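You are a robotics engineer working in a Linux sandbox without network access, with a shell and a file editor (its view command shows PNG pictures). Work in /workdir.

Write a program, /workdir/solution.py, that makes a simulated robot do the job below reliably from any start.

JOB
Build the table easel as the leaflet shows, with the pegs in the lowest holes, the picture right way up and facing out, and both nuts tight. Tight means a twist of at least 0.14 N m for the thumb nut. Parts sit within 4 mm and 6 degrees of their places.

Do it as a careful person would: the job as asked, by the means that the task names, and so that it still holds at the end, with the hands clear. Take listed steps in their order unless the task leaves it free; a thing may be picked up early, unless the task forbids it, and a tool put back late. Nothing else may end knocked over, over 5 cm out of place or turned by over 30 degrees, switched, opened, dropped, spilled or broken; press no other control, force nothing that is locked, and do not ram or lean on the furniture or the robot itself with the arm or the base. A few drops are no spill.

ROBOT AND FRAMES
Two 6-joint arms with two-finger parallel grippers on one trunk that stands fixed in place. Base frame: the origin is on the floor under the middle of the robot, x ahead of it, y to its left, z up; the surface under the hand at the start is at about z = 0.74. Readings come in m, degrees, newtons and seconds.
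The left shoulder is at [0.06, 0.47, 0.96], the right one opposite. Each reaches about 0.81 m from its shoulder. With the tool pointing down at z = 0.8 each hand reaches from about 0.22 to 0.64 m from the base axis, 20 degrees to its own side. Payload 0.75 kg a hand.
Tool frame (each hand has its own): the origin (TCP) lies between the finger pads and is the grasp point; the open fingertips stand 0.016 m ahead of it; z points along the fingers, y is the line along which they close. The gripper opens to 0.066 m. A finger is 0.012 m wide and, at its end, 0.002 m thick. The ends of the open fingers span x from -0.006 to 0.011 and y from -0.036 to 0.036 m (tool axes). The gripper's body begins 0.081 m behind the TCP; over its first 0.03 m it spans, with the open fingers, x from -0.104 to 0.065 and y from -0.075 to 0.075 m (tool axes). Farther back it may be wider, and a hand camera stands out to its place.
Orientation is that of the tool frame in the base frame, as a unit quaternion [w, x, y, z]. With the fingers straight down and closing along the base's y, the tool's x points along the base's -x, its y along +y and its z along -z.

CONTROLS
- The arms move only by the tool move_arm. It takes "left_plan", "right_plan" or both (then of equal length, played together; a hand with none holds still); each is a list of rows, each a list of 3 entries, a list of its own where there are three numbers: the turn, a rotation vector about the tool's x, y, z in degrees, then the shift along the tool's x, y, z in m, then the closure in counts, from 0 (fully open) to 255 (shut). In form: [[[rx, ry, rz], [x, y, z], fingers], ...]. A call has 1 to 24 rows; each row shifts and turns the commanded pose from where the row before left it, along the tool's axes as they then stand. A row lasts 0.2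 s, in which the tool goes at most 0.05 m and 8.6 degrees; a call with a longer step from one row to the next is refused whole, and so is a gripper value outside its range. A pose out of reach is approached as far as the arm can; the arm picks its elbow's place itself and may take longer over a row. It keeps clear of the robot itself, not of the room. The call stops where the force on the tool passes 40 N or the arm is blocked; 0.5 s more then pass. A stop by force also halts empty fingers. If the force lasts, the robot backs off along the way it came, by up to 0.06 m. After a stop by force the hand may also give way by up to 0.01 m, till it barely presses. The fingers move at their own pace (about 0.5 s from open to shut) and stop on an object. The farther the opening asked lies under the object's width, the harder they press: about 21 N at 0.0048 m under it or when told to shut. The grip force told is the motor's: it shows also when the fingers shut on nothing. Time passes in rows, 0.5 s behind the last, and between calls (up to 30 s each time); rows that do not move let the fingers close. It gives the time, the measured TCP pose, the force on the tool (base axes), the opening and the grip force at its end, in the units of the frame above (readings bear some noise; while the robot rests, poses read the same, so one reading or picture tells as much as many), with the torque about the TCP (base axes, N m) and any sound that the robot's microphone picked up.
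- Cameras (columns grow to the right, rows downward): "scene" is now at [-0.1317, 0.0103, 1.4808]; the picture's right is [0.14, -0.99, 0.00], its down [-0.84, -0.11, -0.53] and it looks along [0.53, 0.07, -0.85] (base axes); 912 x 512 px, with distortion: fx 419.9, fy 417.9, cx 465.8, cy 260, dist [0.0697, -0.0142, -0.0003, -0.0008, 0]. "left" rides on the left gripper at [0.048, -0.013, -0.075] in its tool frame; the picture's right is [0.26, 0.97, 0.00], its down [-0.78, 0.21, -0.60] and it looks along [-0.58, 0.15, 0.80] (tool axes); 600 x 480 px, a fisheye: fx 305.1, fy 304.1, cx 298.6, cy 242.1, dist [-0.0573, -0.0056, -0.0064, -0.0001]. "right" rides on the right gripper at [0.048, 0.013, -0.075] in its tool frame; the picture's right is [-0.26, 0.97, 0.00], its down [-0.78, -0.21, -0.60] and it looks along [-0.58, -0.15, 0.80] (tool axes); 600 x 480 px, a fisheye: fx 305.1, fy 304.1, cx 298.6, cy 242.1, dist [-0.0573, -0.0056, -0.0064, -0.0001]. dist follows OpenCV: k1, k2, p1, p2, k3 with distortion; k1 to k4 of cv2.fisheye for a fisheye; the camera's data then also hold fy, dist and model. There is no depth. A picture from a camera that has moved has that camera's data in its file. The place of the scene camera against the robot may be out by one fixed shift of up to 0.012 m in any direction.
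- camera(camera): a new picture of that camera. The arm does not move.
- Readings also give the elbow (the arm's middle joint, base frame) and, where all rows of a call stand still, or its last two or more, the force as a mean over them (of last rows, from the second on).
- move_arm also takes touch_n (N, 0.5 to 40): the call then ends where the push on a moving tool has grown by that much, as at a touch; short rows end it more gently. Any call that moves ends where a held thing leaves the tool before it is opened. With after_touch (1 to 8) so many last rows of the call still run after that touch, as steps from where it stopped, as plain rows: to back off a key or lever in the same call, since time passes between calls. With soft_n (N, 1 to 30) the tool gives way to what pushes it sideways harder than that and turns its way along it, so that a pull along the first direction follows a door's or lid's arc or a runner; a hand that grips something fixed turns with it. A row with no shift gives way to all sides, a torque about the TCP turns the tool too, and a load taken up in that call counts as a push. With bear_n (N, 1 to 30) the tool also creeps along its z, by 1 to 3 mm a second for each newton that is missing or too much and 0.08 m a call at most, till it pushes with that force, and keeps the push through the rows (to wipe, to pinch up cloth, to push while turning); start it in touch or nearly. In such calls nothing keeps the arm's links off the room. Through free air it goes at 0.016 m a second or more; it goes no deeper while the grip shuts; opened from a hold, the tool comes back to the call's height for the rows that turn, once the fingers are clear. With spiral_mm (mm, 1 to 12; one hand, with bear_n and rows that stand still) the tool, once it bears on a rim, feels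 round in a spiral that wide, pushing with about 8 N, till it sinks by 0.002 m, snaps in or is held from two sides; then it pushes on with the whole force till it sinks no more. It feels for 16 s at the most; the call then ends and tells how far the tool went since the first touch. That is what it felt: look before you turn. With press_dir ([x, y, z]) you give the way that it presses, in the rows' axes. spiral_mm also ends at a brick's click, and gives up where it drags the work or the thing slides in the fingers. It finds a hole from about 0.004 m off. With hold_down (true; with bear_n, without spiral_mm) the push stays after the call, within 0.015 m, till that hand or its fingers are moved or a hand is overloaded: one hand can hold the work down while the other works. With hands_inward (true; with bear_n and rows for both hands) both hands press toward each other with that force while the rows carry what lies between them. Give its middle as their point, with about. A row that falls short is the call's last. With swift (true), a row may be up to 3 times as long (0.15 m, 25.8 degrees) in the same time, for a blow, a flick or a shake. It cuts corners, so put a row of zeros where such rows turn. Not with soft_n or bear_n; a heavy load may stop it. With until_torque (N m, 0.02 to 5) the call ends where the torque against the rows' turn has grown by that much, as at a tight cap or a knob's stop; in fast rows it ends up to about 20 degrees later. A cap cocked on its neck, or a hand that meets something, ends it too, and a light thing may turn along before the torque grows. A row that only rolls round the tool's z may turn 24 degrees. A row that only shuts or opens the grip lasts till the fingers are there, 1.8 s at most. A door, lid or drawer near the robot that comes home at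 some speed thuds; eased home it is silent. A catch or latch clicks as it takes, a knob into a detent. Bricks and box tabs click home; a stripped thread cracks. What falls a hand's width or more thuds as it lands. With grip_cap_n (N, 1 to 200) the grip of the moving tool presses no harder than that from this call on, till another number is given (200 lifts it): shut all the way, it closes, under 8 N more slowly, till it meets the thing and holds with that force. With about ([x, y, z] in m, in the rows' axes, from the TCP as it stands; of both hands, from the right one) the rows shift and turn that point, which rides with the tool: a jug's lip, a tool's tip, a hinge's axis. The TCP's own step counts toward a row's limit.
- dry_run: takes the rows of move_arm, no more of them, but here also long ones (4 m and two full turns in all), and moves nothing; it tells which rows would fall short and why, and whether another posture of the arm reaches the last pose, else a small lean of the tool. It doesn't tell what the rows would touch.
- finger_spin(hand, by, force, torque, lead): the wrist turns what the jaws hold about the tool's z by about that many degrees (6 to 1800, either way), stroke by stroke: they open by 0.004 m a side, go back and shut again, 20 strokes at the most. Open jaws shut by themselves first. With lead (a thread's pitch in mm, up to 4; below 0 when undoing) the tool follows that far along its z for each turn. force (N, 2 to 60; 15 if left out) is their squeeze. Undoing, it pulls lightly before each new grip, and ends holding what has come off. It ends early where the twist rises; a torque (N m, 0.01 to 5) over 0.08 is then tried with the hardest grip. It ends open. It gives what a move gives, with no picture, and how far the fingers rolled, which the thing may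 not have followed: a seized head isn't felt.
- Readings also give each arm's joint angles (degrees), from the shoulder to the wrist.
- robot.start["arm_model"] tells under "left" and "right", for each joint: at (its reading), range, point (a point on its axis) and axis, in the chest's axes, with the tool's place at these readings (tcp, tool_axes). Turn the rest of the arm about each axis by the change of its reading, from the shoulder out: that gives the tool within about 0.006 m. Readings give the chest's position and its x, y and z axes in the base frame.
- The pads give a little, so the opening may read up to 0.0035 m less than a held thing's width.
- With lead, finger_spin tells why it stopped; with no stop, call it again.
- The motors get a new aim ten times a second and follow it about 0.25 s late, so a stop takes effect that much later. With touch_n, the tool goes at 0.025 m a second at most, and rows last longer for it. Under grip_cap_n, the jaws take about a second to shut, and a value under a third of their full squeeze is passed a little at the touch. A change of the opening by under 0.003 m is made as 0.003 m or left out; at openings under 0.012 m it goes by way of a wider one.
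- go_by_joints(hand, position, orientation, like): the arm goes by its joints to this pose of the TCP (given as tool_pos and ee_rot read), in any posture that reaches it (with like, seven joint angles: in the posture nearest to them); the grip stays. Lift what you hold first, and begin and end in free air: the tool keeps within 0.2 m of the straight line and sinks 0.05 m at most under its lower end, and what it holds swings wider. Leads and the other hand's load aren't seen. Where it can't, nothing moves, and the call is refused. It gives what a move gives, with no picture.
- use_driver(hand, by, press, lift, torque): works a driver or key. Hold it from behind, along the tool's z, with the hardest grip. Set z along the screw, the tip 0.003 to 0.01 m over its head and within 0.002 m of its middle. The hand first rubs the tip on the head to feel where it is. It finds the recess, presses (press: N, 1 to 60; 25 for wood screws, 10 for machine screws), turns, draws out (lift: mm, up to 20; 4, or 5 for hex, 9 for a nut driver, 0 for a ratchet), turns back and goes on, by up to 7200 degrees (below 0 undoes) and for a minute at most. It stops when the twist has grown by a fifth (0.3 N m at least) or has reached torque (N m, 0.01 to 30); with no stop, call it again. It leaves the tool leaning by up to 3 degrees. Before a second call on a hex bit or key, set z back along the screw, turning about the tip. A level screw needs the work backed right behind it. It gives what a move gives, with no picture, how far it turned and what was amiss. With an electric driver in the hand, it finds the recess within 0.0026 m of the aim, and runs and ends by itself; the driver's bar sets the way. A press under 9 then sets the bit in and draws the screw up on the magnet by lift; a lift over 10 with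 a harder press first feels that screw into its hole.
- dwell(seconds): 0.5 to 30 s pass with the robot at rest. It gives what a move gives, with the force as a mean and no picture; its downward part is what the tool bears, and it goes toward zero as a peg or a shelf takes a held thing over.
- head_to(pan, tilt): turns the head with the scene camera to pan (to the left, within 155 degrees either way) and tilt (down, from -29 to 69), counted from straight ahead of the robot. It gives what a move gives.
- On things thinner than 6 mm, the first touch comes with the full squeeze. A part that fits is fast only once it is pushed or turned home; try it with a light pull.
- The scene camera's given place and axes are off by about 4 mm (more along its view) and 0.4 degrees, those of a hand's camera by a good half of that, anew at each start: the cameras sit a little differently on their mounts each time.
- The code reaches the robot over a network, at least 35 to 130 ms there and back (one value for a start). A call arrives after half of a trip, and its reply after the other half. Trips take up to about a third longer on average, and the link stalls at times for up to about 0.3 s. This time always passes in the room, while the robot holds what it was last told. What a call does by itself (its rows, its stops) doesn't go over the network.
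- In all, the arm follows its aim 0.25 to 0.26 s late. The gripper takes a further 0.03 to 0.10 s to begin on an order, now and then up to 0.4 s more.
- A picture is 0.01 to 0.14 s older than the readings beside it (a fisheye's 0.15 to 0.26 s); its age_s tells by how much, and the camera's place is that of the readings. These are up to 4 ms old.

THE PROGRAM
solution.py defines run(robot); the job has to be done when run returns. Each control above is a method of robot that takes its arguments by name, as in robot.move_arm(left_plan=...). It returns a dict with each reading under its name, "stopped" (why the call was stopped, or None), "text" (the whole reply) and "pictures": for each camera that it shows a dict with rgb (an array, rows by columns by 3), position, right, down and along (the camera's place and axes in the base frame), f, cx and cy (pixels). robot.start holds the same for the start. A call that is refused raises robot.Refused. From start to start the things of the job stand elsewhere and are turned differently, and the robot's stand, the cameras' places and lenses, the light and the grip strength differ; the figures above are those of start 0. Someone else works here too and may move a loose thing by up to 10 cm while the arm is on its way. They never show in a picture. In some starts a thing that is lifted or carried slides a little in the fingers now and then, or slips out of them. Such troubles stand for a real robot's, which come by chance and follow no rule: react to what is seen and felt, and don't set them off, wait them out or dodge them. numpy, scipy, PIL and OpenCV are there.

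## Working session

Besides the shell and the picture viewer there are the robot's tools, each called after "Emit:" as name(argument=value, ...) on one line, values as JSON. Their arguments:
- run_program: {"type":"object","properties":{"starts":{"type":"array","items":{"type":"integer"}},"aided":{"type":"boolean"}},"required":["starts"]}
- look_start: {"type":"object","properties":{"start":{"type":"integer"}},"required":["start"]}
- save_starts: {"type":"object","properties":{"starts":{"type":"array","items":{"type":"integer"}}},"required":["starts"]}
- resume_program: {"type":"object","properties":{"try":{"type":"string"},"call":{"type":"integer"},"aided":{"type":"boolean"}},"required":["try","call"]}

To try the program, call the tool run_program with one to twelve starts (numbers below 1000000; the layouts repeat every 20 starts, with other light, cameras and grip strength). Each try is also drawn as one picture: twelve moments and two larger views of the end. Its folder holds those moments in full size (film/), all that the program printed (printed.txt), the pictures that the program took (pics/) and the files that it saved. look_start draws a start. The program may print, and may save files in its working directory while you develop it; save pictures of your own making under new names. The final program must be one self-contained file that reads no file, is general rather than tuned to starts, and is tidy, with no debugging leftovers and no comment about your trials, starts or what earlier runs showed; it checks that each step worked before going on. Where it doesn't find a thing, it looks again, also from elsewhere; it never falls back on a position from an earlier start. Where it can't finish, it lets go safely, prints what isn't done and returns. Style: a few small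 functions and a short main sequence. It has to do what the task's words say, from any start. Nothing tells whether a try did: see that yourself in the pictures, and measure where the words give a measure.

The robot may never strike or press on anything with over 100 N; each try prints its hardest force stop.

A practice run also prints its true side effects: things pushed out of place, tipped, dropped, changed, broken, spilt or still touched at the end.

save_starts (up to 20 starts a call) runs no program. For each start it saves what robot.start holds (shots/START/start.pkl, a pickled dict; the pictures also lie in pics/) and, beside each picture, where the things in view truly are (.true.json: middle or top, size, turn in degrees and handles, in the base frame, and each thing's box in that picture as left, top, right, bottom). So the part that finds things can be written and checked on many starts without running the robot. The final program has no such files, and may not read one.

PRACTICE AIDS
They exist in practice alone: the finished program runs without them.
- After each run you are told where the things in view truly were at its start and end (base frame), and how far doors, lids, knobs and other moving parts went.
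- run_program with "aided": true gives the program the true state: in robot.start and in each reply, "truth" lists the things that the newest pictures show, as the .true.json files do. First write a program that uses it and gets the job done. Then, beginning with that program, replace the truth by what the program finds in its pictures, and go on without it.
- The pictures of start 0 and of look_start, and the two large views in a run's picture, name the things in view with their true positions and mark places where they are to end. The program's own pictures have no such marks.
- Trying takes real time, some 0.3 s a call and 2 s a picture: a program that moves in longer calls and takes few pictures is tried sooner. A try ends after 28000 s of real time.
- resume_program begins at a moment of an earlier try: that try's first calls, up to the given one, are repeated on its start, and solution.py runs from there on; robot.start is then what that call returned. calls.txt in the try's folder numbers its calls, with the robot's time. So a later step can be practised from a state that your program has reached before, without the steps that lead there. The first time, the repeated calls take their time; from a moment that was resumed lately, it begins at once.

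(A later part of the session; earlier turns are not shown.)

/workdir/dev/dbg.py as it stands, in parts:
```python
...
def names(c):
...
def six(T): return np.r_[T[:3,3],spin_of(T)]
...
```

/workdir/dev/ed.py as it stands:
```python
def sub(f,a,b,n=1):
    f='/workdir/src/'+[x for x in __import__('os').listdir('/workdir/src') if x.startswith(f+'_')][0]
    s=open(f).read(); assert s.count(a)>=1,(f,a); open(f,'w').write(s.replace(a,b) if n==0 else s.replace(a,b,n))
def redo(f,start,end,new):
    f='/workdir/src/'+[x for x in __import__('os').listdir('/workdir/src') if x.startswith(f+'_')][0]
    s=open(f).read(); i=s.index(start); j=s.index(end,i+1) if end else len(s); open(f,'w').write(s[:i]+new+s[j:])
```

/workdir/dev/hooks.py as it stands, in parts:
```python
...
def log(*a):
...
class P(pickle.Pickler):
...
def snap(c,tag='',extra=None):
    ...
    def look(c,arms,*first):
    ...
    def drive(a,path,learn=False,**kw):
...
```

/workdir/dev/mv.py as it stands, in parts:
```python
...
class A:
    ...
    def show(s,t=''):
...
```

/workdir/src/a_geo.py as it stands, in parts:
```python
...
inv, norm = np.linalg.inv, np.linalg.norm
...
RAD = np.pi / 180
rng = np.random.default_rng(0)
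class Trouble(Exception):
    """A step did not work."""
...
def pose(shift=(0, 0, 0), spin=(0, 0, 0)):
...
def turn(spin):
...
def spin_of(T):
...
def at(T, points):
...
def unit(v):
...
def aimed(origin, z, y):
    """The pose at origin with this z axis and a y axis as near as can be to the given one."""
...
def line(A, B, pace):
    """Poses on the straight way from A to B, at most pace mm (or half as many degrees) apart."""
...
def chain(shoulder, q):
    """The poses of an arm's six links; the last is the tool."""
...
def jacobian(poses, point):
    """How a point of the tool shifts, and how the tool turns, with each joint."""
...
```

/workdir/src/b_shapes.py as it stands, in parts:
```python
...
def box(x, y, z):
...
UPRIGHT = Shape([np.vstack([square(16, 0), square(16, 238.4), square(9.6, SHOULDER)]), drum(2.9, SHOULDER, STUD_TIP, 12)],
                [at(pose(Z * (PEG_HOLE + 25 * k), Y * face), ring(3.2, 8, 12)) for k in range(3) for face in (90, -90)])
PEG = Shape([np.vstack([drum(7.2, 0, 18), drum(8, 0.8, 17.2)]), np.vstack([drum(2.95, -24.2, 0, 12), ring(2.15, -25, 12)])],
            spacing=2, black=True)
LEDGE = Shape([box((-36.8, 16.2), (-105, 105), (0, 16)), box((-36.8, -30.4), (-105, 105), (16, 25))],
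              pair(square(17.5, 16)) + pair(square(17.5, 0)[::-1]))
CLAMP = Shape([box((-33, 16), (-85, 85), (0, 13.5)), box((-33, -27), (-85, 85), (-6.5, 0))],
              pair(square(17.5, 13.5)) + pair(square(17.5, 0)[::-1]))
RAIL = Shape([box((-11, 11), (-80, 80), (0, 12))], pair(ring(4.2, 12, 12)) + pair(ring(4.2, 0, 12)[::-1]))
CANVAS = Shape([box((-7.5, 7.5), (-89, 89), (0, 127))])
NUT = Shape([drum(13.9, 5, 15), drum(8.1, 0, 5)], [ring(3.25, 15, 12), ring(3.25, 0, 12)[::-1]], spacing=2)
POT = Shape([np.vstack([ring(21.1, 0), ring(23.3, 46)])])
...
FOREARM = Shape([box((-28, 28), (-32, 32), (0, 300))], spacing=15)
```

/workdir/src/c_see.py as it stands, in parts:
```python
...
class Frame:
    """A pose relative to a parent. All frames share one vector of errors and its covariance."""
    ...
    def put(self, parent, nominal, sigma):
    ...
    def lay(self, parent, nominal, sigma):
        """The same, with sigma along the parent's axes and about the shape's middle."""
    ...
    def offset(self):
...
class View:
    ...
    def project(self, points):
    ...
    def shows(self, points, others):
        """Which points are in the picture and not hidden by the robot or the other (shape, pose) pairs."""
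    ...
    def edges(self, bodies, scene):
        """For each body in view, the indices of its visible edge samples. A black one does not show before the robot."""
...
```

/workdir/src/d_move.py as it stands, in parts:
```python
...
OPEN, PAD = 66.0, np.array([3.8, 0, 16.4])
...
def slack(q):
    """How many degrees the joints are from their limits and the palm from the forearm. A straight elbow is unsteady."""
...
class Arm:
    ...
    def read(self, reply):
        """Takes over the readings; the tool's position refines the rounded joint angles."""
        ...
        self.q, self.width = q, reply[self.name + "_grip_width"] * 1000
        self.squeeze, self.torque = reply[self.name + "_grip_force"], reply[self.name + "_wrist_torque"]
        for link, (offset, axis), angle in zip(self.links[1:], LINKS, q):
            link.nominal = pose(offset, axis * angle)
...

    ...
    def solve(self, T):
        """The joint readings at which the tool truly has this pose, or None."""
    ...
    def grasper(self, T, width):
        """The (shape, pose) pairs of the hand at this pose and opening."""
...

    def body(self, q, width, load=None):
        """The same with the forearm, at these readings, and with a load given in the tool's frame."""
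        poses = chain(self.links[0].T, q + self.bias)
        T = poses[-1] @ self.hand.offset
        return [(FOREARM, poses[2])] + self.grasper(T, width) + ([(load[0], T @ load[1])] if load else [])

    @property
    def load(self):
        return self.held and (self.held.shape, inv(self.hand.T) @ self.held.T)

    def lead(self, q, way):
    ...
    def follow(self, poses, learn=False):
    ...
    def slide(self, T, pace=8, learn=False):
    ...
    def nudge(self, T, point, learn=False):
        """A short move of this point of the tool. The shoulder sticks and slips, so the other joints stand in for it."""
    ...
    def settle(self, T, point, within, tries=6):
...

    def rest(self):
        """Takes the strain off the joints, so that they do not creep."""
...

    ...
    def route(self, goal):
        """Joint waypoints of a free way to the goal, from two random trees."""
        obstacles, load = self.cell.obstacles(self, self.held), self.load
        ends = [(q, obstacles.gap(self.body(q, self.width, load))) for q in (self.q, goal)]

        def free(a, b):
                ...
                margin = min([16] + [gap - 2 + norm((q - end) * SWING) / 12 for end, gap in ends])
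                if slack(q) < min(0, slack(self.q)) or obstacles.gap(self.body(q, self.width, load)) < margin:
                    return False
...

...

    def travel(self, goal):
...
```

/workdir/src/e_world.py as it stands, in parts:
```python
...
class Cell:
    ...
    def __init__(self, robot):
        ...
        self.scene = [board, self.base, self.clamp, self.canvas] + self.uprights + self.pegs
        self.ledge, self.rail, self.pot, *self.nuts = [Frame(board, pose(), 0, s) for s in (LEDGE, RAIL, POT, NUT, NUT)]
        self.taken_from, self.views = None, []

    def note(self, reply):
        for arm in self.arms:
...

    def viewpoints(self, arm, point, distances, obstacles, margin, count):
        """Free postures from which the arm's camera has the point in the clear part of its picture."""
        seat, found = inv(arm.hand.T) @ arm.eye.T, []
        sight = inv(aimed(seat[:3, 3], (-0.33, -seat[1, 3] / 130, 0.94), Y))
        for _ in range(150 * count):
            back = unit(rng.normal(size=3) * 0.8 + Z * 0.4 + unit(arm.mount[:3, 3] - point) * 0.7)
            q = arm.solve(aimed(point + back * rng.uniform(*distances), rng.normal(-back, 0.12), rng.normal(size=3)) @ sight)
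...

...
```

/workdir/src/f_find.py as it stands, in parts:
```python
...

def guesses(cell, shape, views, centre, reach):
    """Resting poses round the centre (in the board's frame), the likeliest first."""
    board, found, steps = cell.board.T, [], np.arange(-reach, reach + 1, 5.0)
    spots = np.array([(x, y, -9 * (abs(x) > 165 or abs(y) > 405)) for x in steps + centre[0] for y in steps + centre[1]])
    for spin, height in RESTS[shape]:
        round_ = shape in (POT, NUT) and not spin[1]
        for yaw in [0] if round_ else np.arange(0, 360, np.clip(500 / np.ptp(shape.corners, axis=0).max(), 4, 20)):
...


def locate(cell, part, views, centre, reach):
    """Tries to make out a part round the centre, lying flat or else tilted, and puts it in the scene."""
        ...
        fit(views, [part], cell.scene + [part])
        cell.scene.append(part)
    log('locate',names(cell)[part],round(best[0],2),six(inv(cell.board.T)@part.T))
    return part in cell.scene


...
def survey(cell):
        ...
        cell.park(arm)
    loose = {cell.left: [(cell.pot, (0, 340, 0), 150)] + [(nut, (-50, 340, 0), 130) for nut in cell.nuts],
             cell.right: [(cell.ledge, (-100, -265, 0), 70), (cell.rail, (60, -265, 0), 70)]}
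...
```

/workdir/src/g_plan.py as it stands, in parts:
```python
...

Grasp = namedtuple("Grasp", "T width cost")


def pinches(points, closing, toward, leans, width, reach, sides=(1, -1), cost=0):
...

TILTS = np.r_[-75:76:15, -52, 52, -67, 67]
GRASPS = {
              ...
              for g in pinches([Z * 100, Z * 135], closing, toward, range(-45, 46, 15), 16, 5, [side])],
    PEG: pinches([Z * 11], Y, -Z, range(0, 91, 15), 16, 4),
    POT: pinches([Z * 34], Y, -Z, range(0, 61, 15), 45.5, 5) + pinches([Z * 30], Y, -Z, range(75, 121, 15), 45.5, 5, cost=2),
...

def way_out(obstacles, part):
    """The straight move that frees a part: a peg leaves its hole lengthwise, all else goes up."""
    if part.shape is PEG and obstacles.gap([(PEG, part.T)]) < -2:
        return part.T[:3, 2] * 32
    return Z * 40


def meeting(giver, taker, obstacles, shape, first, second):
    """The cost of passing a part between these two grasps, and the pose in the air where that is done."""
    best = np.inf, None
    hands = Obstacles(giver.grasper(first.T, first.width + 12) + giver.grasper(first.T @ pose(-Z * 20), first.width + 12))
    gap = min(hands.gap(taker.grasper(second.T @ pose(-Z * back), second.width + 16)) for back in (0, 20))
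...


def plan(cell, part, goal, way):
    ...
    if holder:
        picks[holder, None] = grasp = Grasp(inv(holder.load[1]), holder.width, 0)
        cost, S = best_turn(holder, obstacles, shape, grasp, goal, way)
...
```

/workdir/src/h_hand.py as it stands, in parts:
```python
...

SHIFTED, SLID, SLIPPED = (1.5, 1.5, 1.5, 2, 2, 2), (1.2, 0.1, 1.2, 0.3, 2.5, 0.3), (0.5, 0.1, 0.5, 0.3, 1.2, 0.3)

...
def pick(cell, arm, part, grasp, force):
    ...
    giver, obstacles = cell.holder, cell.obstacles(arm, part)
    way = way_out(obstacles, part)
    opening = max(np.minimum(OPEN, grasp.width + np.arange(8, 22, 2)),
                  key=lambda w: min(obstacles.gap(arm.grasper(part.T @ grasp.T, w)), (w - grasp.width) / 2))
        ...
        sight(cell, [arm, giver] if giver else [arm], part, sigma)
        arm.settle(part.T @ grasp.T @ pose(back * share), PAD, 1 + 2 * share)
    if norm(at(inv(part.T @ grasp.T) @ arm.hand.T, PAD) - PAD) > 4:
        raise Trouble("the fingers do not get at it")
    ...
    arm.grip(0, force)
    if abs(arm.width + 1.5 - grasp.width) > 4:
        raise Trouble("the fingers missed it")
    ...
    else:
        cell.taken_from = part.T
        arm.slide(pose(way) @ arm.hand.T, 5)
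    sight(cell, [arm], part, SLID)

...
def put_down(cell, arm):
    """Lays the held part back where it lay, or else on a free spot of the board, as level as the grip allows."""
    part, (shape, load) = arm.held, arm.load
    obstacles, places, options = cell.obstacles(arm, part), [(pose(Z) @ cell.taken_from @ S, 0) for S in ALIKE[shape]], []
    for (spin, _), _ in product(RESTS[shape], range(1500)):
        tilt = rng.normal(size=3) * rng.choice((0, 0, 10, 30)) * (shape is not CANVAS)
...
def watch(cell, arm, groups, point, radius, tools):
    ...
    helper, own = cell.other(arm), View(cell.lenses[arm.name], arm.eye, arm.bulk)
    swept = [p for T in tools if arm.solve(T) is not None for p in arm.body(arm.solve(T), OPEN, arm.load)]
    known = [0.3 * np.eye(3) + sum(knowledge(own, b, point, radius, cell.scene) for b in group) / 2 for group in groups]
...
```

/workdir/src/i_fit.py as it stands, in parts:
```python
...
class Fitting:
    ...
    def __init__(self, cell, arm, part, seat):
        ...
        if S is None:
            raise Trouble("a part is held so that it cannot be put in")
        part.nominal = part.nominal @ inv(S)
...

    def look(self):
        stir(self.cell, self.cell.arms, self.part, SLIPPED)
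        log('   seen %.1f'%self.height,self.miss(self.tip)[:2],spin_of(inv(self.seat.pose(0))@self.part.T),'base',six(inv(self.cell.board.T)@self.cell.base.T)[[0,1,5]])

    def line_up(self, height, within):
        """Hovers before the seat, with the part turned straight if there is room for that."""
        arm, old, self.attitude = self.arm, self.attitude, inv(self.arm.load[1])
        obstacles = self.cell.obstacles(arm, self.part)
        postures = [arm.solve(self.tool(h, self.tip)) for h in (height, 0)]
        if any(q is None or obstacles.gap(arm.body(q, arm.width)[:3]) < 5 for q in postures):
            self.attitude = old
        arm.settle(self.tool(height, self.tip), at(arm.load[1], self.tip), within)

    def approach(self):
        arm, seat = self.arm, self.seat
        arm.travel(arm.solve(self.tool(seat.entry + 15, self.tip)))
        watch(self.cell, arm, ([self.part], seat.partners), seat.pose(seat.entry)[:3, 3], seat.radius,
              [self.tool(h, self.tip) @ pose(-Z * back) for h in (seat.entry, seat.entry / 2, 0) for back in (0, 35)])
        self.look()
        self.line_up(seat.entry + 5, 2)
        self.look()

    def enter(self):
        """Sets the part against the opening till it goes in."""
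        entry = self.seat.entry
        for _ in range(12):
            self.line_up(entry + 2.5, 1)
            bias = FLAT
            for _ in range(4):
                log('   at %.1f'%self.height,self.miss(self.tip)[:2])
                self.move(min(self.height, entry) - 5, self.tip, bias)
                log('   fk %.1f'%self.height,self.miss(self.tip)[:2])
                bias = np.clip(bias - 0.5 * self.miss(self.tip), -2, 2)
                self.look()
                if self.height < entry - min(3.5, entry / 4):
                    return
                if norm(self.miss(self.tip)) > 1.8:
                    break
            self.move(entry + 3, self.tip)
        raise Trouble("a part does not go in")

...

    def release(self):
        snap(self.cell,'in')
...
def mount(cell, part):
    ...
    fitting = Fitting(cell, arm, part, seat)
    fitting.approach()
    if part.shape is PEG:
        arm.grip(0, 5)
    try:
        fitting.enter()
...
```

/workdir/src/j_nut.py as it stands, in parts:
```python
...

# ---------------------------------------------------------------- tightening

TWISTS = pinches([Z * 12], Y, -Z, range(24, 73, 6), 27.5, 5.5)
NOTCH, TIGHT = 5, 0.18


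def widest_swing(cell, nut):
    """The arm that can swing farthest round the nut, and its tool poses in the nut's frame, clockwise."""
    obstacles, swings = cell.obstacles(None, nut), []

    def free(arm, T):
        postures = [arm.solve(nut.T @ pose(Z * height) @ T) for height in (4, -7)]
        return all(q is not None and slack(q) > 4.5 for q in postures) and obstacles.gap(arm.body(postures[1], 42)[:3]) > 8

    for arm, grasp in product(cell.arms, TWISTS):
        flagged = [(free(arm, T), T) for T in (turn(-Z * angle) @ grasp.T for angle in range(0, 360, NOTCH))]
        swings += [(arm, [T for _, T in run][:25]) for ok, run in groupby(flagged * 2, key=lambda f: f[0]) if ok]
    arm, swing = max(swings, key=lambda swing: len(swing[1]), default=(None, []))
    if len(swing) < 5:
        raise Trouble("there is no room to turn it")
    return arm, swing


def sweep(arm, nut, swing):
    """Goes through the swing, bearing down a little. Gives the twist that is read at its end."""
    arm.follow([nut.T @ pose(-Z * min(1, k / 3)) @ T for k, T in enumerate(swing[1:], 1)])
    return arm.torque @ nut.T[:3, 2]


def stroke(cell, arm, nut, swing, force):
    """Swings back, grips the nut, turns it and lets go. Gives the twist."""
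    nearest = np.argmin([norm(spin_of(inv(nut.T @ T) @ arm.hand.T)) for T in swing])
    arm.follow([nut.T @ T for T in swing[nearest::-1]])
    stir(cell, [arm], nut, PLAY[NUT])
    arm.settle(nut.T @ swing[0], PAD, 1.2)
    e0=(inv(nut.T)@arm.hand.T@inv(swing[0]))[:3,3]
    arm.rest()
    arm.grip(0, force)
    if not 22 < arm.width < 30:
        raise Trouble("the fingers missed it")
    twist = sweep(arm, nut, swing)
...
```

```bash
cd /workdir && rm -rf src_ctx7 && cp -r src src_ctx7 && cd dev && cat > e1.py <<'EOF'
from ed import *
# ---- d_move
sub('d','''    def body(self, q, width, load=None):
        """The same with the forearm, at these readings, and with a load given in the tool's frame."""
        poses = chain(self.links[0].T, q + self.bias)
        T = poses[-1] @ self.hand.offset
        return [(FOREARM, poses[2])] + self.grasper(T, width) + ([(load[0], T @ load[1])] if load else [])

    @property
    def load(self):
        return self.held and (self.held.shape, inv(self.hand.T) @ self.held.T)
''','''    def body(self, q, width, cargo=()):
        """The same with the forearm, at these readings, and with (shape, pose) pairs given in the tool's frame."""
        poses = chain(self.links[0].T, q + self.bias)
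        T = poses[-1] @ self.hand.offset
        return [(FOREARM, poses[2])] + self.grasper(T, width) + [(shape, T @ load) for shape, load in cargo]

    @property
    def load(self):
        """The held part's pose in the tool's frame."""
        return inv(self.hand.T) @ self.held.T

    @property
    def cargo(self):
        """The room that the held part takes up, given that it may pivot between the pads."""
        clasp = self.clasp.nominal
        return [(self.held.shape, clasp @ turn(Y * angle) @ inv(clasp) @ self.load) for angle in (-7, 7) if self.held]
''')
sub('d','''        obstacles, load = self.cell.obstacles(self, self.held), self.load
        ends = [(q, obstacles.gap(self.body(q, self.width, load))) for q in (self.q, goal)]
''','''        obstacles, cargo = self.cell.obstacles(self, self.held), self.cargo
        ends = [(q, obstacles.gap(self.body(q, self.width, cargo))) for q in (self.q, goal)]
''')
sub('d','obstacles.gap(self.body(q, self.width, load)) < margin','obstacles.gap(self.body(q, self.width, cargo)) < margin')
sub('d','''    def rest(self):''','''    def press(self, point, way, depth):
        """Strains the soft joints, so that this point of the tool bears along way on what it touches."""
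        poses = chain(self.mount, self.q)
        J = jacobian(poses, at(poses[-1], point))[0]
        self.drive([self.q + J.T @ way * depth / norm(J.T @ way) ** 2])

    def rest(self):''')
sub('d','''        self.squeeze, self.torque = reply[self.name + "_grip_force"], reply[self.name + "_wrist_torque"]
''','''        self.torque = reply[self.name + "_wrist_torque"]
''')
for f in 'ghi': 
    try: sub(f,'.load[1]','.load',0)
    except AssertionError: pass
# ---- e_world
sub('e','''    def viewpoints(self, arm, point, distances, obstacles, margin, count):
        """Free postures from which the arm's camera has the point in the clear part of its picture."""
        seat, found = inv(arm.hand.T) @ arm.eye.T, []
''','''    def viewpoints(self, arm, point, distances, obstacles, margin, count, side=None):
        """Free postures from which the arm's camera has the point in the clear part of its picture, with their views."""
        seat, found = inv(arm.hand.T) @ arm.eye.T, []
        side, spread = (Z * 0.4 + unit(arm.mount[:3, 3] - point) * 0.7, 0.8) if side is None else (side, 0.15)
''')
sub('e','back = unit(rng.normal(size=3) * 0.8 + Z * 0.4 + unit(arm.mount[:3, 3] - point) * 0.7)','back = unit(rng.normal(side, spread))')
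sub('e','''        self.ledge, self.rail, self.pot, *self.nuts = [Frame(board, pose(), 0, s) for s in (LEDGE, RAIL, POT, NUT, NUT)]
''','''        self.ledge, self.rail, self.pot, *self.nuts = [
            Frame(board, pose((x, y, 0)), 0, shape)
            for shape, x, y in [(LEDGE, -100, -265), (RAIL, 60, -265), (POT, 0, 340)] + [(NUT, -50, 340)] * 2]
''')
# ---- f_find
redo('f','RESTS = ','\n\ndef guesses','''RESTS = {LEDGE: [(FLAT, 0), (Y * 169, 18.8), (-Y * 90, 36.8)],
         CLAMP: [(FLAT, 9.5), (Y * 7, 2.5), (Y * 180, 13.5), (-Y * 90, 33)],
         RAIL: [(FLAT, 0), (FLAT, 9), (Y * 90, 11)],
         CANVAS: [(FLAT, 0)],
         POT: [(FLAT, 0), (Y * 87, 21)],
         PEG: [(Y * 78.4, 7.8), (X * 180, 18)],
         NUT: [(FLAT, 0), (X * 180, 15), (Y * 90, 13.5)],
         UPRIGHT: [(spin, height) for spin in (Y * 90, np.full(3, 69.28)) for height in (8, 20)]}
''')
sub('f','round_ = shape in (POT, NUT) and not spin[1]','round_ = shape in (POT, NUT, PEG) and not spin[1]')
sub('f','''def locate(cell''','''def meadow(cell, views, T):
    """How much greener than its top the bottom of a canvas's front looks at this pose; a little if it does not show."""
    others, tints = [(body.shape, body.T) for body in cell.scene], []
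    for heights in ((18, 26, 34), (93, 101, 109)):
        points = at(T, box([-7.7], range(-75, 76, 10), heights))
        colours = [view.picture["rgb"][int(v), int(u)] for view in views if unit(points[24] - view.T[:3, 3]) @ T[:3, 0] > 0.3
                   for u, v in view.project(points[view.shows(points, others)])]
        if len(colours) < 20:
            return 0.1
        tints.append(np.log(np.median(colours, 0) + 1) @ (-1, 2, -1))
    return tints[0] - tints[1]


def orient_canvas(cell, views):
    """Tells the canvas's front and bottom by the meadow in its picture."""
    canvas = cell.canvas
    flips = [canvas.T @ flip for flip in (pose(), turn(Z * 180), pose(Z * 127, X * 180), pose(Z * 127, Y * 180))]
    log('meadow',[round(meadow(cell,views,T),2) for T in flips])
    T = max(flips, key=lambda T: meadow(cell, views, T) + 0.01 * (T[0, 0] + T[2, 2]))
    canvas.lay(cell.board, inv(cell.board.T) @ T, SNUG)


def locate(cell''')
sub('f','''        cell.scene.append(part)
    log(''','''        cell.scene.append(part)
        if part is cell.canvas:
            orient_canvas(cell, views)
    log(''')
redo('f','    loose = {cell.left','\n\n\n',"""    loose = {cell.left: [(cell.pot, 150)] + [(nut, 130) for nut in cell.nuts], cell.right: [(cell.ledge, 70), (cell.rail, 70)]}
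    for arm, parts in loose.items():
        views = calibrate(cell, arm)
        for part, reach in parts:
            centre = part.nominal[:3, 3]
            views.sort(key=lambda view: -unit(at(inv(view.T) @ cell.board.T, centre))[2])
            if not locate(cell, part, views[:4], centre, reach):
                with suppress(Trouble):
                    seek(cell, part, centre, reach)
        cell.park(arm)
    orient_canvas(cell, views)
""") if False else None
s=open('/workdir/src/f_find.py').read(); i=s.index('    loose = {cell.left')
open('/workdir/src/f_find.py','w').write(s[:i]+"""    loose = {cell.left: [(cell.pot, 150)] + [(nut, 130) for nut in cell.nuts], cell.right: [(cell.ledge, 70), (cell.rail, 70)]}
    for arm, parts in loose.items():
        views = calibrate(cell, arm)
        for part, reach in parts:
            centre = part.nominal[:3, 3]
            views.sort(key=lambda view: -unit(at(inv(view.T) @ cell.board.T, centre))[2])
            if not locate(cell, part, views[:4], centre, reach):
                with suppress(Trouble):
                    seek(cell, part, centre, reach)
        cell.park(arm)
    orient_canvas(cell, views)
""")
# ---- g_plan
redo('g','    PEG: pinches(','}\nROUND','''    PEG: pinches([Z * 11], Y, -Z, range(0, 91, 15), 16, 4) + pinches([-Z * 16], Y, Z, (0, 20, 40), 5.9, 4, cost=5),
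    POT: pinches([Z * 34], Y, -Z, range(0, 61, 15), 45.5, 5) + pinches([Z * 30], Y, -Z, range(75, 121, 15), 45.5, 5, cost=2),
    NUT: pinches([Z * 11], Y, -Z, range(0, 91, 6), 27.5, 4) + pinches([Z * 8], Y, Z, range(0, 61, 20), 27.5, 3, cost=5),
    LEDGE: pinches(box([-10.3], range(-90, 91, 15), [9]), X, -Z, TILTS, 53, 3)
    + pinches(box([-10.3], (-45, 0, 45), [10]), unit(X - Z * 0.12), -Z - X * 0.12, [0], 53, 3, cost=3)
    + pinches(box([-10.3], (-25, 25), [7]), X, Z, SLANTS, 53, 3, cost=8)
    + pinches(box([5], (-25, 25), [8]), Z, -X, SLANTS, 16, 4, cost=8),
    CLAMP: pinches(box([-8.5], range(-75, 76, 15), [7]), X, -Z, TILTS, 49, 3)
    + pinches(box([-8.5], (-25, 25), [6]), X, Z, SLANTS, 49, 3, cost=8)
    + pinches(box([5], (-25, 25), [6.75]), Z, -X, SLANTS, 13.5, 4, cost=8),
    RAIL: pinches(box([0], range(-70, 71, 14), [7]), X, -Z, TILTS, 22, 3) + pinches([Z * 6], Z, X, TILTS, 12, 4),
    CANVAS: pinches(box([0], (-80, -25, 0, 25, 80), [112]), X, -Z, TILTS, 15, 4)
    + pinches([Z * 15], X, Z, SLANTS, 15, 4, cost=8),
''')
sub('g','TILTS = np.r_[-75:76:15, -52, 52, -67, 67]','TILTS, SLANTS = np.r_[-75:76:15, -52, 52, -67, 67], (-30, 0, 30)')
redo('g','def way_out','\n\ndef meeting','''def way_out(obstacles, part):
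    """The straight move that frees a part: lengthwise if it sticks in or on something, else up."""
    axis = part.T[:3, 2]

    def gap(length):
        return obstacles.gap([(part.shape, pose(axis * length) @ part.T)])

    if gap(0) > -2 or (axis[2] < 0.9 and part.shape is not PEG):
        return Z * 40
    return axis * next((length for length in range(32, 240, 8) if gap(length) > 5), 32)
''')
# ---- h_hand
sub('h','''    way = way_out(obstacles, part)
    opening''','''    way, planned = way_out(obstacles, part), part.T
    opening''')
sub('h','''        arm.settle(part.T @ grasp.T @ pose(back * share), PAD, 1 + 2 * share)
''','''        if norm(spin_of(inv(planned) @ part.T)) > 12 or obstacles.gap(arm.grasper(part.T @ grasp.T, opening)[:2]) < 1:
            raise Trouble("it does not lie as it seemed")
        arm.settle(part.T @ grasp.T @ pose(back * share), PAD, 1 + 2 * share)
''')
sub('h','''    if abs(arm.width + 1.5 - grasp.width) > 4:''','''    if abs(arm.width + 1.5 - grasp.width) > 4 or arm.width < EMPTY:''')
sub('h','SHIFTED, SLID, SLIPPED =','EMPTY = 1.5\nSHIFTED, SLID, SLIPPED =')
sub('h','''    part, (shape, load) = arm.held, arm.load
    obstacles, places, options = cell.obstacles(arm, part), [(pose(Z) @ cell.taken_from @ S, 0) for S in ALIKE[shape]], []
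''','''    part, shape, load, options = arm.held, arm.held.shape, arm.load, []
    obstacles, places = cell.obstacles(arm, part), [(pose(Z) @ T @ S, 0) for T in cell.taken_from for S in ALIKE[shape]]
''')
sub('h','        cell.taken_from = part.T\n','        cell.taken_from = [part.T] * (part.shape is not PEG and part.T[2, 3] < cell.board.T[2, 3] + 40)\n')
sub('e','self.taken_from, self.views = None, []','self.taken_from, self.views = [], []')
sub('h','arm.body(arm.solve(T), OPEN, arm.load)','arm.body(arm.solve(T), OPEN, arm.cargo)')
EOF
python e1.py && grep -n "load" ../src/*.py
```

```text
../src/d_move.py:83:        return [(FOREARM, poses[2])] + self.grasper(T, width) + [(shape, T @ load) for shape, load in cargo]
../src/d_move.py:86:    def load(self):
../src/d_move.py:94:        return [(self.held.shape, clasp @ turn(Y * angle) @ inv(clasp) @ self.load) for angle in (-7, 7) if self.held]
../src/g_plan.py:92:        picks[holder, None] = grasp = Grasp(inv(holder.load), holder.width, 0)
../src/h_hand.py:69:    part, shape, load, options = arm.held, arm.held.shape, arm.load, []
../src/h_hand.py:76:        postures = [arm.solve(pose(Z * height) @ T @ inv(load)) for height in (0, 20, 40)]
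../src/h_hand.py:84:    arm.travel(arm.solve(pose(Z * 40) @ T @ inv(load)))
../src/h_hand.py:86:    arm.settle(pose(Z * 15) @ T @ inv(arm.load), PAD, 1.5)
../src/h_hand.py:87:    arm.slide(T @ inv(arm.load), 4)
../src/h_hand.py:103:        arm.travel(arm.solve(meeting_place @ inv(arm.load)))
../src/i_fit.py:38:        grasp, goal = Grasp(inv(arm.load), arm.width, 0), seat.pose(0)
../src/i_fit.py:43:        self.attitude, self.tip = inv(arm.load), Z * part.shape.corners[:, 2].min()
../src/i_fit.py:56:        return pose(at(self.seat.pose(height), point + bias) - at(T @ self.arm.load, point)) @ T
../src/i_fit.py:59:        self.arm.nudge(self.tool(height, point, bias), at(self.arm.load, point))
../src/i_fit.py:67:        arm, old, self.attitude = self.arm, self.attitude, inv(self.arm.load)
../src/i_fit.py:72:        arm.settle(self.tool(height, self.tip), at(arm.load, self.tip), within)
```

```bash
cd /workdir/dev && cat > e2.py <<'EOF'
from ed import *
sub('h','[part.T] * (part.shape is not PEG and part.T[2, 3] < cell.board.T[2, 3] + 40)','[part.T] if way is LIFT else []')
sub('g','        return Z * 40\n','        return LIFT\n')
sub('g','Grasp = namedtuple("Grasp", "T width cost")\n','Grasp = namedtuple("Grasp", "T width cost")\nLIFT = Z * 40\n')
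sub('h','''    arm.travel(arm.solve(pose(Z * 40) @ T @ inv(load)))''','''    arm.travel(arm.solve(pose(LIFT) @ T @ inv(load)))''')
sub('i','''        self.attitude, self.tip = inv(arm.load), Z * part.shape.corners[:, 2].min()
''','''        self.attitude, self.tip = inv(arm.load), Z * part.shape.corners[:, 2].min()
        self.easel_at = cell.base.T[:3, 3]
''')
redo('i','    def look(self):','    def release','''    def look(self):
        stir(self.cell, self.cell.arms, self.part, SLIPPED)
        log('   seen %.1f'%self.height,self.miss(self.tip)[:2],spin_of(inv(self.seat.pose(0))@self.part.T),'base',six(inv(self.cell.board.T)@self.cell.base.T)[[0,1,5]])
        if self.height < self.seat.entry and norm(self.cell.base.T[:3, 3] - self.easel_at) > 15:
            raise Trouble("it pushes the easel along")

    def hover(self):
        """Carries the part to before its seat, as near as is safe, and brings the other camera."""
        arm, seat, obstacles = self.arm, self.seat, self.cell.obstacles(self.arm, self.part)
        postures = [arm.solve(self.tool(seat.entry + height, self.tip, -X * ahead)) for height in (15, 25, 35, 50) for ahead in (0, 15)]
        arm.travel(max((q for q in postures if q is not None and slack(q) > 1), default=postures[0],
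                       key=lambda q: min(obstacles.gap(arm.body(q, arm.width, arm.cargo)), 6)))
        watch(self.cell, arm, ([self.part], seat.partners), seat.pose(seat.entry)[:3, 3], seat.radius,
              [self.tool(h, self.tip) @ pose(-Z * back) for h in (seat.entry, seat.entry / 2, 0) for back in (0, 35)])
        self.look()
        self.easel_at = self.cell.base.T[:3, 3]

    def line_up(self, height, within):
        """Brings the part before the opening, turned as straight as there is room for."""
        arm, straight, obstacles = self.arm, inv(self.arm.load), self.cell.obstacles(self.arm, self.part)
        for self.attitude in [straight] + line(straight, self.attitude, 3):
            postures = [arm.solve(self.tool(h, self.tip)) for h in (height, 0)]
            if all(q is not None and obstacles.gap(arm.body(q, arm.width)[:3]) > 5 for q in postures):
                break
        if norm(spin_of(self.attitude @ arm.load)) > 5:
            raise Trouble("it has turned in the fingers")
        arm.settle(self.tool(height, self.tip), at(arm.load, self.tip), within)

    def enter(self):
        """Sets the part against the opening till it goes in."""
        entry = self.seat.entry
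        self.line_up(entry + 5, 2)
        self.look()
        if self.part.shape is PEG:
            self.arm.grip(0, 5)
        for _ in range(12):
            self.line_up(entry + 2.5, 1)
            bias = FLAT
            for _ in range(4):
                log('   at %.1f'%self.height,self.miss(self.tip)[:2])
                if norm(self.miss(self.tip)) < 3:
                    self.move(min(self.height, entry) - 5, self.tip, bias)
                    log('   fk %.1f'%self.height,self.miss(self.tip)[:2])
                    bias = np.clip(bias - 0.5 * self.miss(self.tip), -2, 2)
                self.look()
                miss = norm(self.miss(self.tip))
                if self.height < entry - min(3.5, entry / 4) and miss < 4:
                    return
                if miss > 1.8:
                    break
            self.move(entry + 3, self.tip)
        raise Trouble("it does not go in")

    def push_home(self):
        """Slides the part on, in long steps while it runs and short ones while it binds."""
        step, stalls, bias = 6, 0, FLAT
        while self.height > 1 + stalls / 2:
            before, clasp = self.height, at(inv(self.part.T) @ self.arm.clasp.T, FLAT)
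            self.move(max(before - step, -3), clasp, bias)
            log('   fk %.1f'%self.height,self.miss(clasp)[:2])
            bias = np.clip(0.7 * bias - 0.5 * self.miss(clasp), -2, 2)
            self.look()
            runs = before - self.height > 0.5 * min(step, before)
            step, stalls = (min(2 * step, 45), 0) if runs else (6, stalls + 1)
            if stalls > 5 or norm(self.miss(self.tip)) > 6:
                raise Trouble("it binds")

    def back_out(self):
        if self.arm.width > EMPTY and self.height < self.seat.entry + 15:
            way = self.seat.pose(0)[:3, 2] * (self.seat.entry + 15 - self.height)
            self.arm.slide(pose(way) @ self.arm.hand.T, 5)

''')
sub('i','''        self.attitude, self.tip = inv(arm.load), Z * part.shape.corners[:, 2].min()
        self.easel_at = cell.base.T[:3, 3]
''','''        self.attitude, self.tip, self.origin = inv(arm.load), Z * part.shape.corners[:, 2].min(), cell.base.T[:3, 3]
''')
sub('i','self.easel_at','self.origin',0)
sub('i','''    fitting.approach()
    if part.shape is PEG:
        arm.grip(0, 5)
''','''    fitting.hover()
''')
sub('i','"a part is held so that it cannot be put in"','"it cannot be put in as it is held"')
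open('/workdir/src/j_nut.py','w').write('''

# ---------------------------------------------------------------- tightening

TWISTS = pinches([Z * 12], Y, -Z, range(24, 73, 6), 27.5, 5.5)
NOTCH, TIGHT = 7.5, 0.19


def widest_swing(cell, nut):
    """The arm that can best swing round the nut, and its tool poses in the nut's frame, clockwise."""
    obstacles, swings = cell.obstacles(None, nut), []

    def free(arm, T):
        postures = [arm.solve(nut.T @ pose(Z * height) @ T) for height in (4, -7)]
        return all(q is not None and slack(q) > 4.5 for q in postures) and obstacles.gap(arm.body(postures[1], 42)[:3]) > 8

    for arm, grasp in product(cell.arms, TWISTS):
        flagged = [(free(arm, T), T) for T in (turn(-Z * angle) @ grasp.T for angle in np.arange(0, 360, NOTCH))]
        swings += [(arm, [T for _, T in run][:21]) for ok, run in groupby(flagged * 2, key=lambda f: f[0]) if ok]
    arm, swing = max(swings, key=lambda s: (len(s[1]) - 1) * -s[1][0][2, 2], default=(None, []))
    if len(swing) < 4:
        raise Trouble("there is no room to turn it")
    return arm, swing


def regrip(cell, arm, nut, swing, force):
    """Swings the open hand back and grips the nut."""
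    nearest = np.argmin([norm(spin_of(inv(nut.T @ T) @ arm.hand.T)) for T in swing])
    arm.follow([nut.T @ T for T in swing[nearest::-1]])
    stir(cell, [arm], nut, PLAY[NUT])
    arm.settle(nut.T @ swing[0], PAD, 1.2)
    log('regrip',force,'err',(inv(nut.T)@arm.hand.T@inv(swing[0]))[:3,3],'h %.2f'%offset(cell,nut)[2,3],'base',six(inv(cell.board.T)@cell.base.T)[[0,1,5]])
    arm.rest()
    arm.grip(0, force)
    if not 22 < arm.width < 30:
        raise Trouble("the fingers missed it")


def twist(cell, arm, nut, readings):
    """The torque about the nut's axis, from the mean of some readings of the last joint's."""
    axis, torque = chain(arm.mount, arm.q)[-1][:3, 2], np.array(arm.torque)
    for _ in range(readings - 1):
        cell.note(cell.robot.dwell(seconds=0.5))
        torque += arm.torque
    return torque @ axis / readings / (nut.T[:3, 2] @ axis)


def stroke(cell, arm, nut, swing, hard):
    """Turns the nut, bearing down a little, and lets go. A hard stroke ends where the twist is enough, and gives it."""
    regrip(cell, arm, nut, swing, 200 if hard else 8)
    poses, felt = [nut.T @ pose(-Z * min(1, k / 2)) @ T for k, T in enumerate(swing)][1:], 0
    idle, pace = (twist(cell, arm, nut, 4), 3) if hard else (0, len(poses))
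    for first in range(0, len(poses), pace):
        arm.follow(poses[first:first + pace])
        if hard:
            felt = twist(cell, arm, nut, 4 if twist(cell, arm, nut, 1) - idle > TIGHT / 2 else 1) - idle
            log('  felt %.2f idle %.2f'%(felt,idle),'w %.1f'%arm.width,(inv(nut.T)@arm.hand.T@inv(swing[min(first+pace,len(swing)-1)]))[:3,3],spin_of(inv(arm.hand.T)@poses[min(first+pace,len(poses))-1]))
        if felt > TIGHT:
            break
    log('stroke',hard,'w %.1f'%arm.width,'felt %.2f'%felt,'deg',NOTCH*min(first+pace,len(poses)),(inv(nut.T)@arm.hand.T@inv(swing[min(first+pace,len(swing)-1)]))[:3,3])
    arm.rest()
    arm.grip(42)
    return felt


def tighten(cell, nut):
    """Runs a nut down with a light grip, then goes on with the hardest till fresh grips meet the twist again and again."""
    arm, swing = widest_swing(cell, nut)
    sweep, twists = NOTCH * (len(swing) - 1), [0] * 4
    log('swing',arm.name,sweep,'lean %.0f'%(np.arccos(-swing[0][2,2])/RAD))
    cell.park(cell.other(arm))
    arm.grip(42)
    arm.travel(arm.solve(nut.T @ swing[0] @ pose(-Z * 25)))
    stir(cell, [arm], nut, PLAY[NUT])
    arm.settle(nut.T @ swing[0], PAD, 2)
    for _ in range(int(480 * offset(cell, nut)[2, 3] / sweep)):
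        if offset(cell, nut)[2, 3] > 1.3:
            stroke(cell, arm, nut, swing, False)
    snap(cell,'seated',(swing,))
    for _ in range(int(1200 / sweep) + 6):
        twists.append(stroke(cell, arm, nut, swing, True))
        if offset(cell, nut)[2, 3] < 2 and (min(twists[-2:]) > TIGHT or min(twists[-4:]) > TIGHT / 2):
            return withdraw(arm, 0)
    raise Trouble("it does not get tight")


# ---------------------------------------------------------------- truing up

def pusher(arm, obstacles, frame, spot, way):
    """How much room shut fingertips have at best to push along way at a spot of this frame, and the tool's pose there."""
    options = [(0, None)]
    for _ in range(700):
        T = aimed(spot, rng.normal(way, 0.3), rng.normal(size=3)) @ pose(-PAD)
        skew = abs(T[:3, 0] @ way)
        postures = [arm.solve(frame @ pose(way * distance) @ T) for distance in (-35, 2) if T[:3, 2] @ way > 0.6 and skew < 0.4]
        if postures and all(q is not None for q in postures):
            far, near = (arm.body(q, 0) for q in postures)
            room = min(obstacles.gap(near), obstacles.gap(near[:3] + far) / 4, *(slack(q) / 2 for q in postures))
            options.append((room - 2 * skew, pose(-way * 5 * skew) @ T))
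    return max(options, key=lambda option: option[0])


def advance(cell, arm, tool, distances):
    """Brings shut fingertips to the tool poses for these distances, with a look at the easel before each."""
    arm.grip(0)
    arm.travel(arm.solve(tool(-35)))
    for distance in distances:
        stir(cell, [arm], cell.ledge, PLAY[LEDGE])
        arm.settle(tool(distance), PAD, 1, 3)
        log('  advance',arm.name,distance,at(inv(tool(distance))@arm.hand.T,PAD)-PAD,'base',six(inv(cell.board.T)@cell.base.T)[[0,1,5]])


def steady(cell, arm, swept):
    """Holds the base down by a runner, clear of what the other hand will sweep."""
    obstacles = cell.obstacles(None, also=swept)
    room, T = max((pusher(arm, obstacles, cell.base.T, (x, 100 * arm.side, 37), -Z) for x in (-20, -45)), key=lambda o: o[0])
    log('steady',arm.name,room)
    if room < 0.3:
        raise Trouble("the base cannot be held")
    advance(cell, arm, lambda distance: cell.base.T @ pose(-Z * distance) @ T, (-10, 4))
    arm.nudge(cell.base.T @ pose(-Z * 8) @ T, PAD)
    arm.press(PAD, -Z, 12)
    log('  pressed',at(inv(cell.base.T)@arm.hand.T,PAD),cell.robot.last[arm.name+'_contact_force'])


def shove(cell, part, spot, way, beyond):
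    """Pushes a part along way, aiming so far beyond where this spot of it belongs, while the other hand holds the base."""
    seat, obstacles = seats(cell)[part], cell.obstacles(None, part)
    room, T, arm = max(((*pusher(arm, obstacles, seat.pose(0), spot, way), arm) for arm in cell.arms), key=lambda o: o[0])
    log('shove',names(cell)[part],room,arm.name,T is not None and (T[:3,2],T[:3,0]))
    if room < 0.3:
        raise Trouble("there is no room to push")

    def tool(distance):
        return seat.pose(0) @ pose(way * distance) @ T

    cell.park(arm)
    steady(cell, cell.other(arm), [p for distance in (-35, 0) for p in arm.body(arm.solve(tool(distance)), 0)])
    advance(cell, arm, tool, (-22, -14))
    for distance in np.linspace(-8, beyond, 4):
        arm.nudge(tool(distance), PAD)
        log('  reached %.0f'%distance,at(inv(tool(0)@inv(T))@arm.hand.T,PAD)-at(T,PAD),cell.robot.last[arm.name+'_contact_force'])
    arm.slide(tool(-35))
    cell.other(arm).slide(cell.other(arm).hand.T @ pose(-Z * 30))


def gauge(cell, peg):
    """How far a peg stands out of its hole, which shows only from its side."""
    arm, axis = cell.arms[peg is cell.pegs[0]], peg.T[:3, 2]
    peg.put(peg.parent, inv(peg.parent.T) @ seats(cell)[peg].pose(4) @ turn(-Y * 3), 0)
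    choice = cell.viewpoints(arm, at(peg.T, Z * 9), (100, 220), cell.obstacles(arm), 18, 40, cell.base.T[:3, 1] * arm.side)
    ranked = sorted(choice, key=lambda c: -len(c[1].edges([peg], cell.scene).get(peg, ())) / norm(c[1].T[:3, 3] - peg.T[:3, 3]) ** 0.5
                    * (1 - abs(unit(c[1].T[:3, 3] - peg.T[:3, 3]) @ axis)))
    arm.grip(OPEN)
    arm.visit([q for q, _ in ranked])
    stir(cell, [arm], peg, (0.3, 0.3, 5, 1, 1, 0))
    log('gauge',names(cell)[peg],len(choice),offset(cell,peg)[:3,3],len(cell.views[0].edges([peg],cell.scene).get(peg,())))
    return offset(cell, peg)[2, 3]


def misplaced(cell):
    """The pushes that the pegs and the canvas need; they creep when the easel is rocked."""
    pushes = [(peg, np.array([-4.5, 0, 18]), -Z, 9) for peg in cell.pegs if gauge(cell, peg) > 2.2]
    behold(cell, [[cell.canvas], [cell.ledge]], at(cell.canvas.T, Z * 30), 130)
    stir(cell, cell.arms, cell.canvas, SHIFTED)
    aside = offset(cell, cell.canvas)[1, 3]
    log('canvas',six(offset(cell,cell.canvas)),'meadow',meadow(cell,cell.views,cell.canvas.T))
    return pushes + [(cell.canvas, np.array([0, 89 * np.sign(aside), 35]), -Y * np.sign(aside), 1)] * int(abs(aside) > 2.5)
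''')
EOF
python e2.py && cat ../src/k_main.py | head -5
```

```text
# ---------------------------------------------------------------- the job

NAMES = {POT: "the pot", UPRIGHT: "an upright", PEG: "a peg", LEDGE: "the ledge", CANVAS: "the canvas",
```

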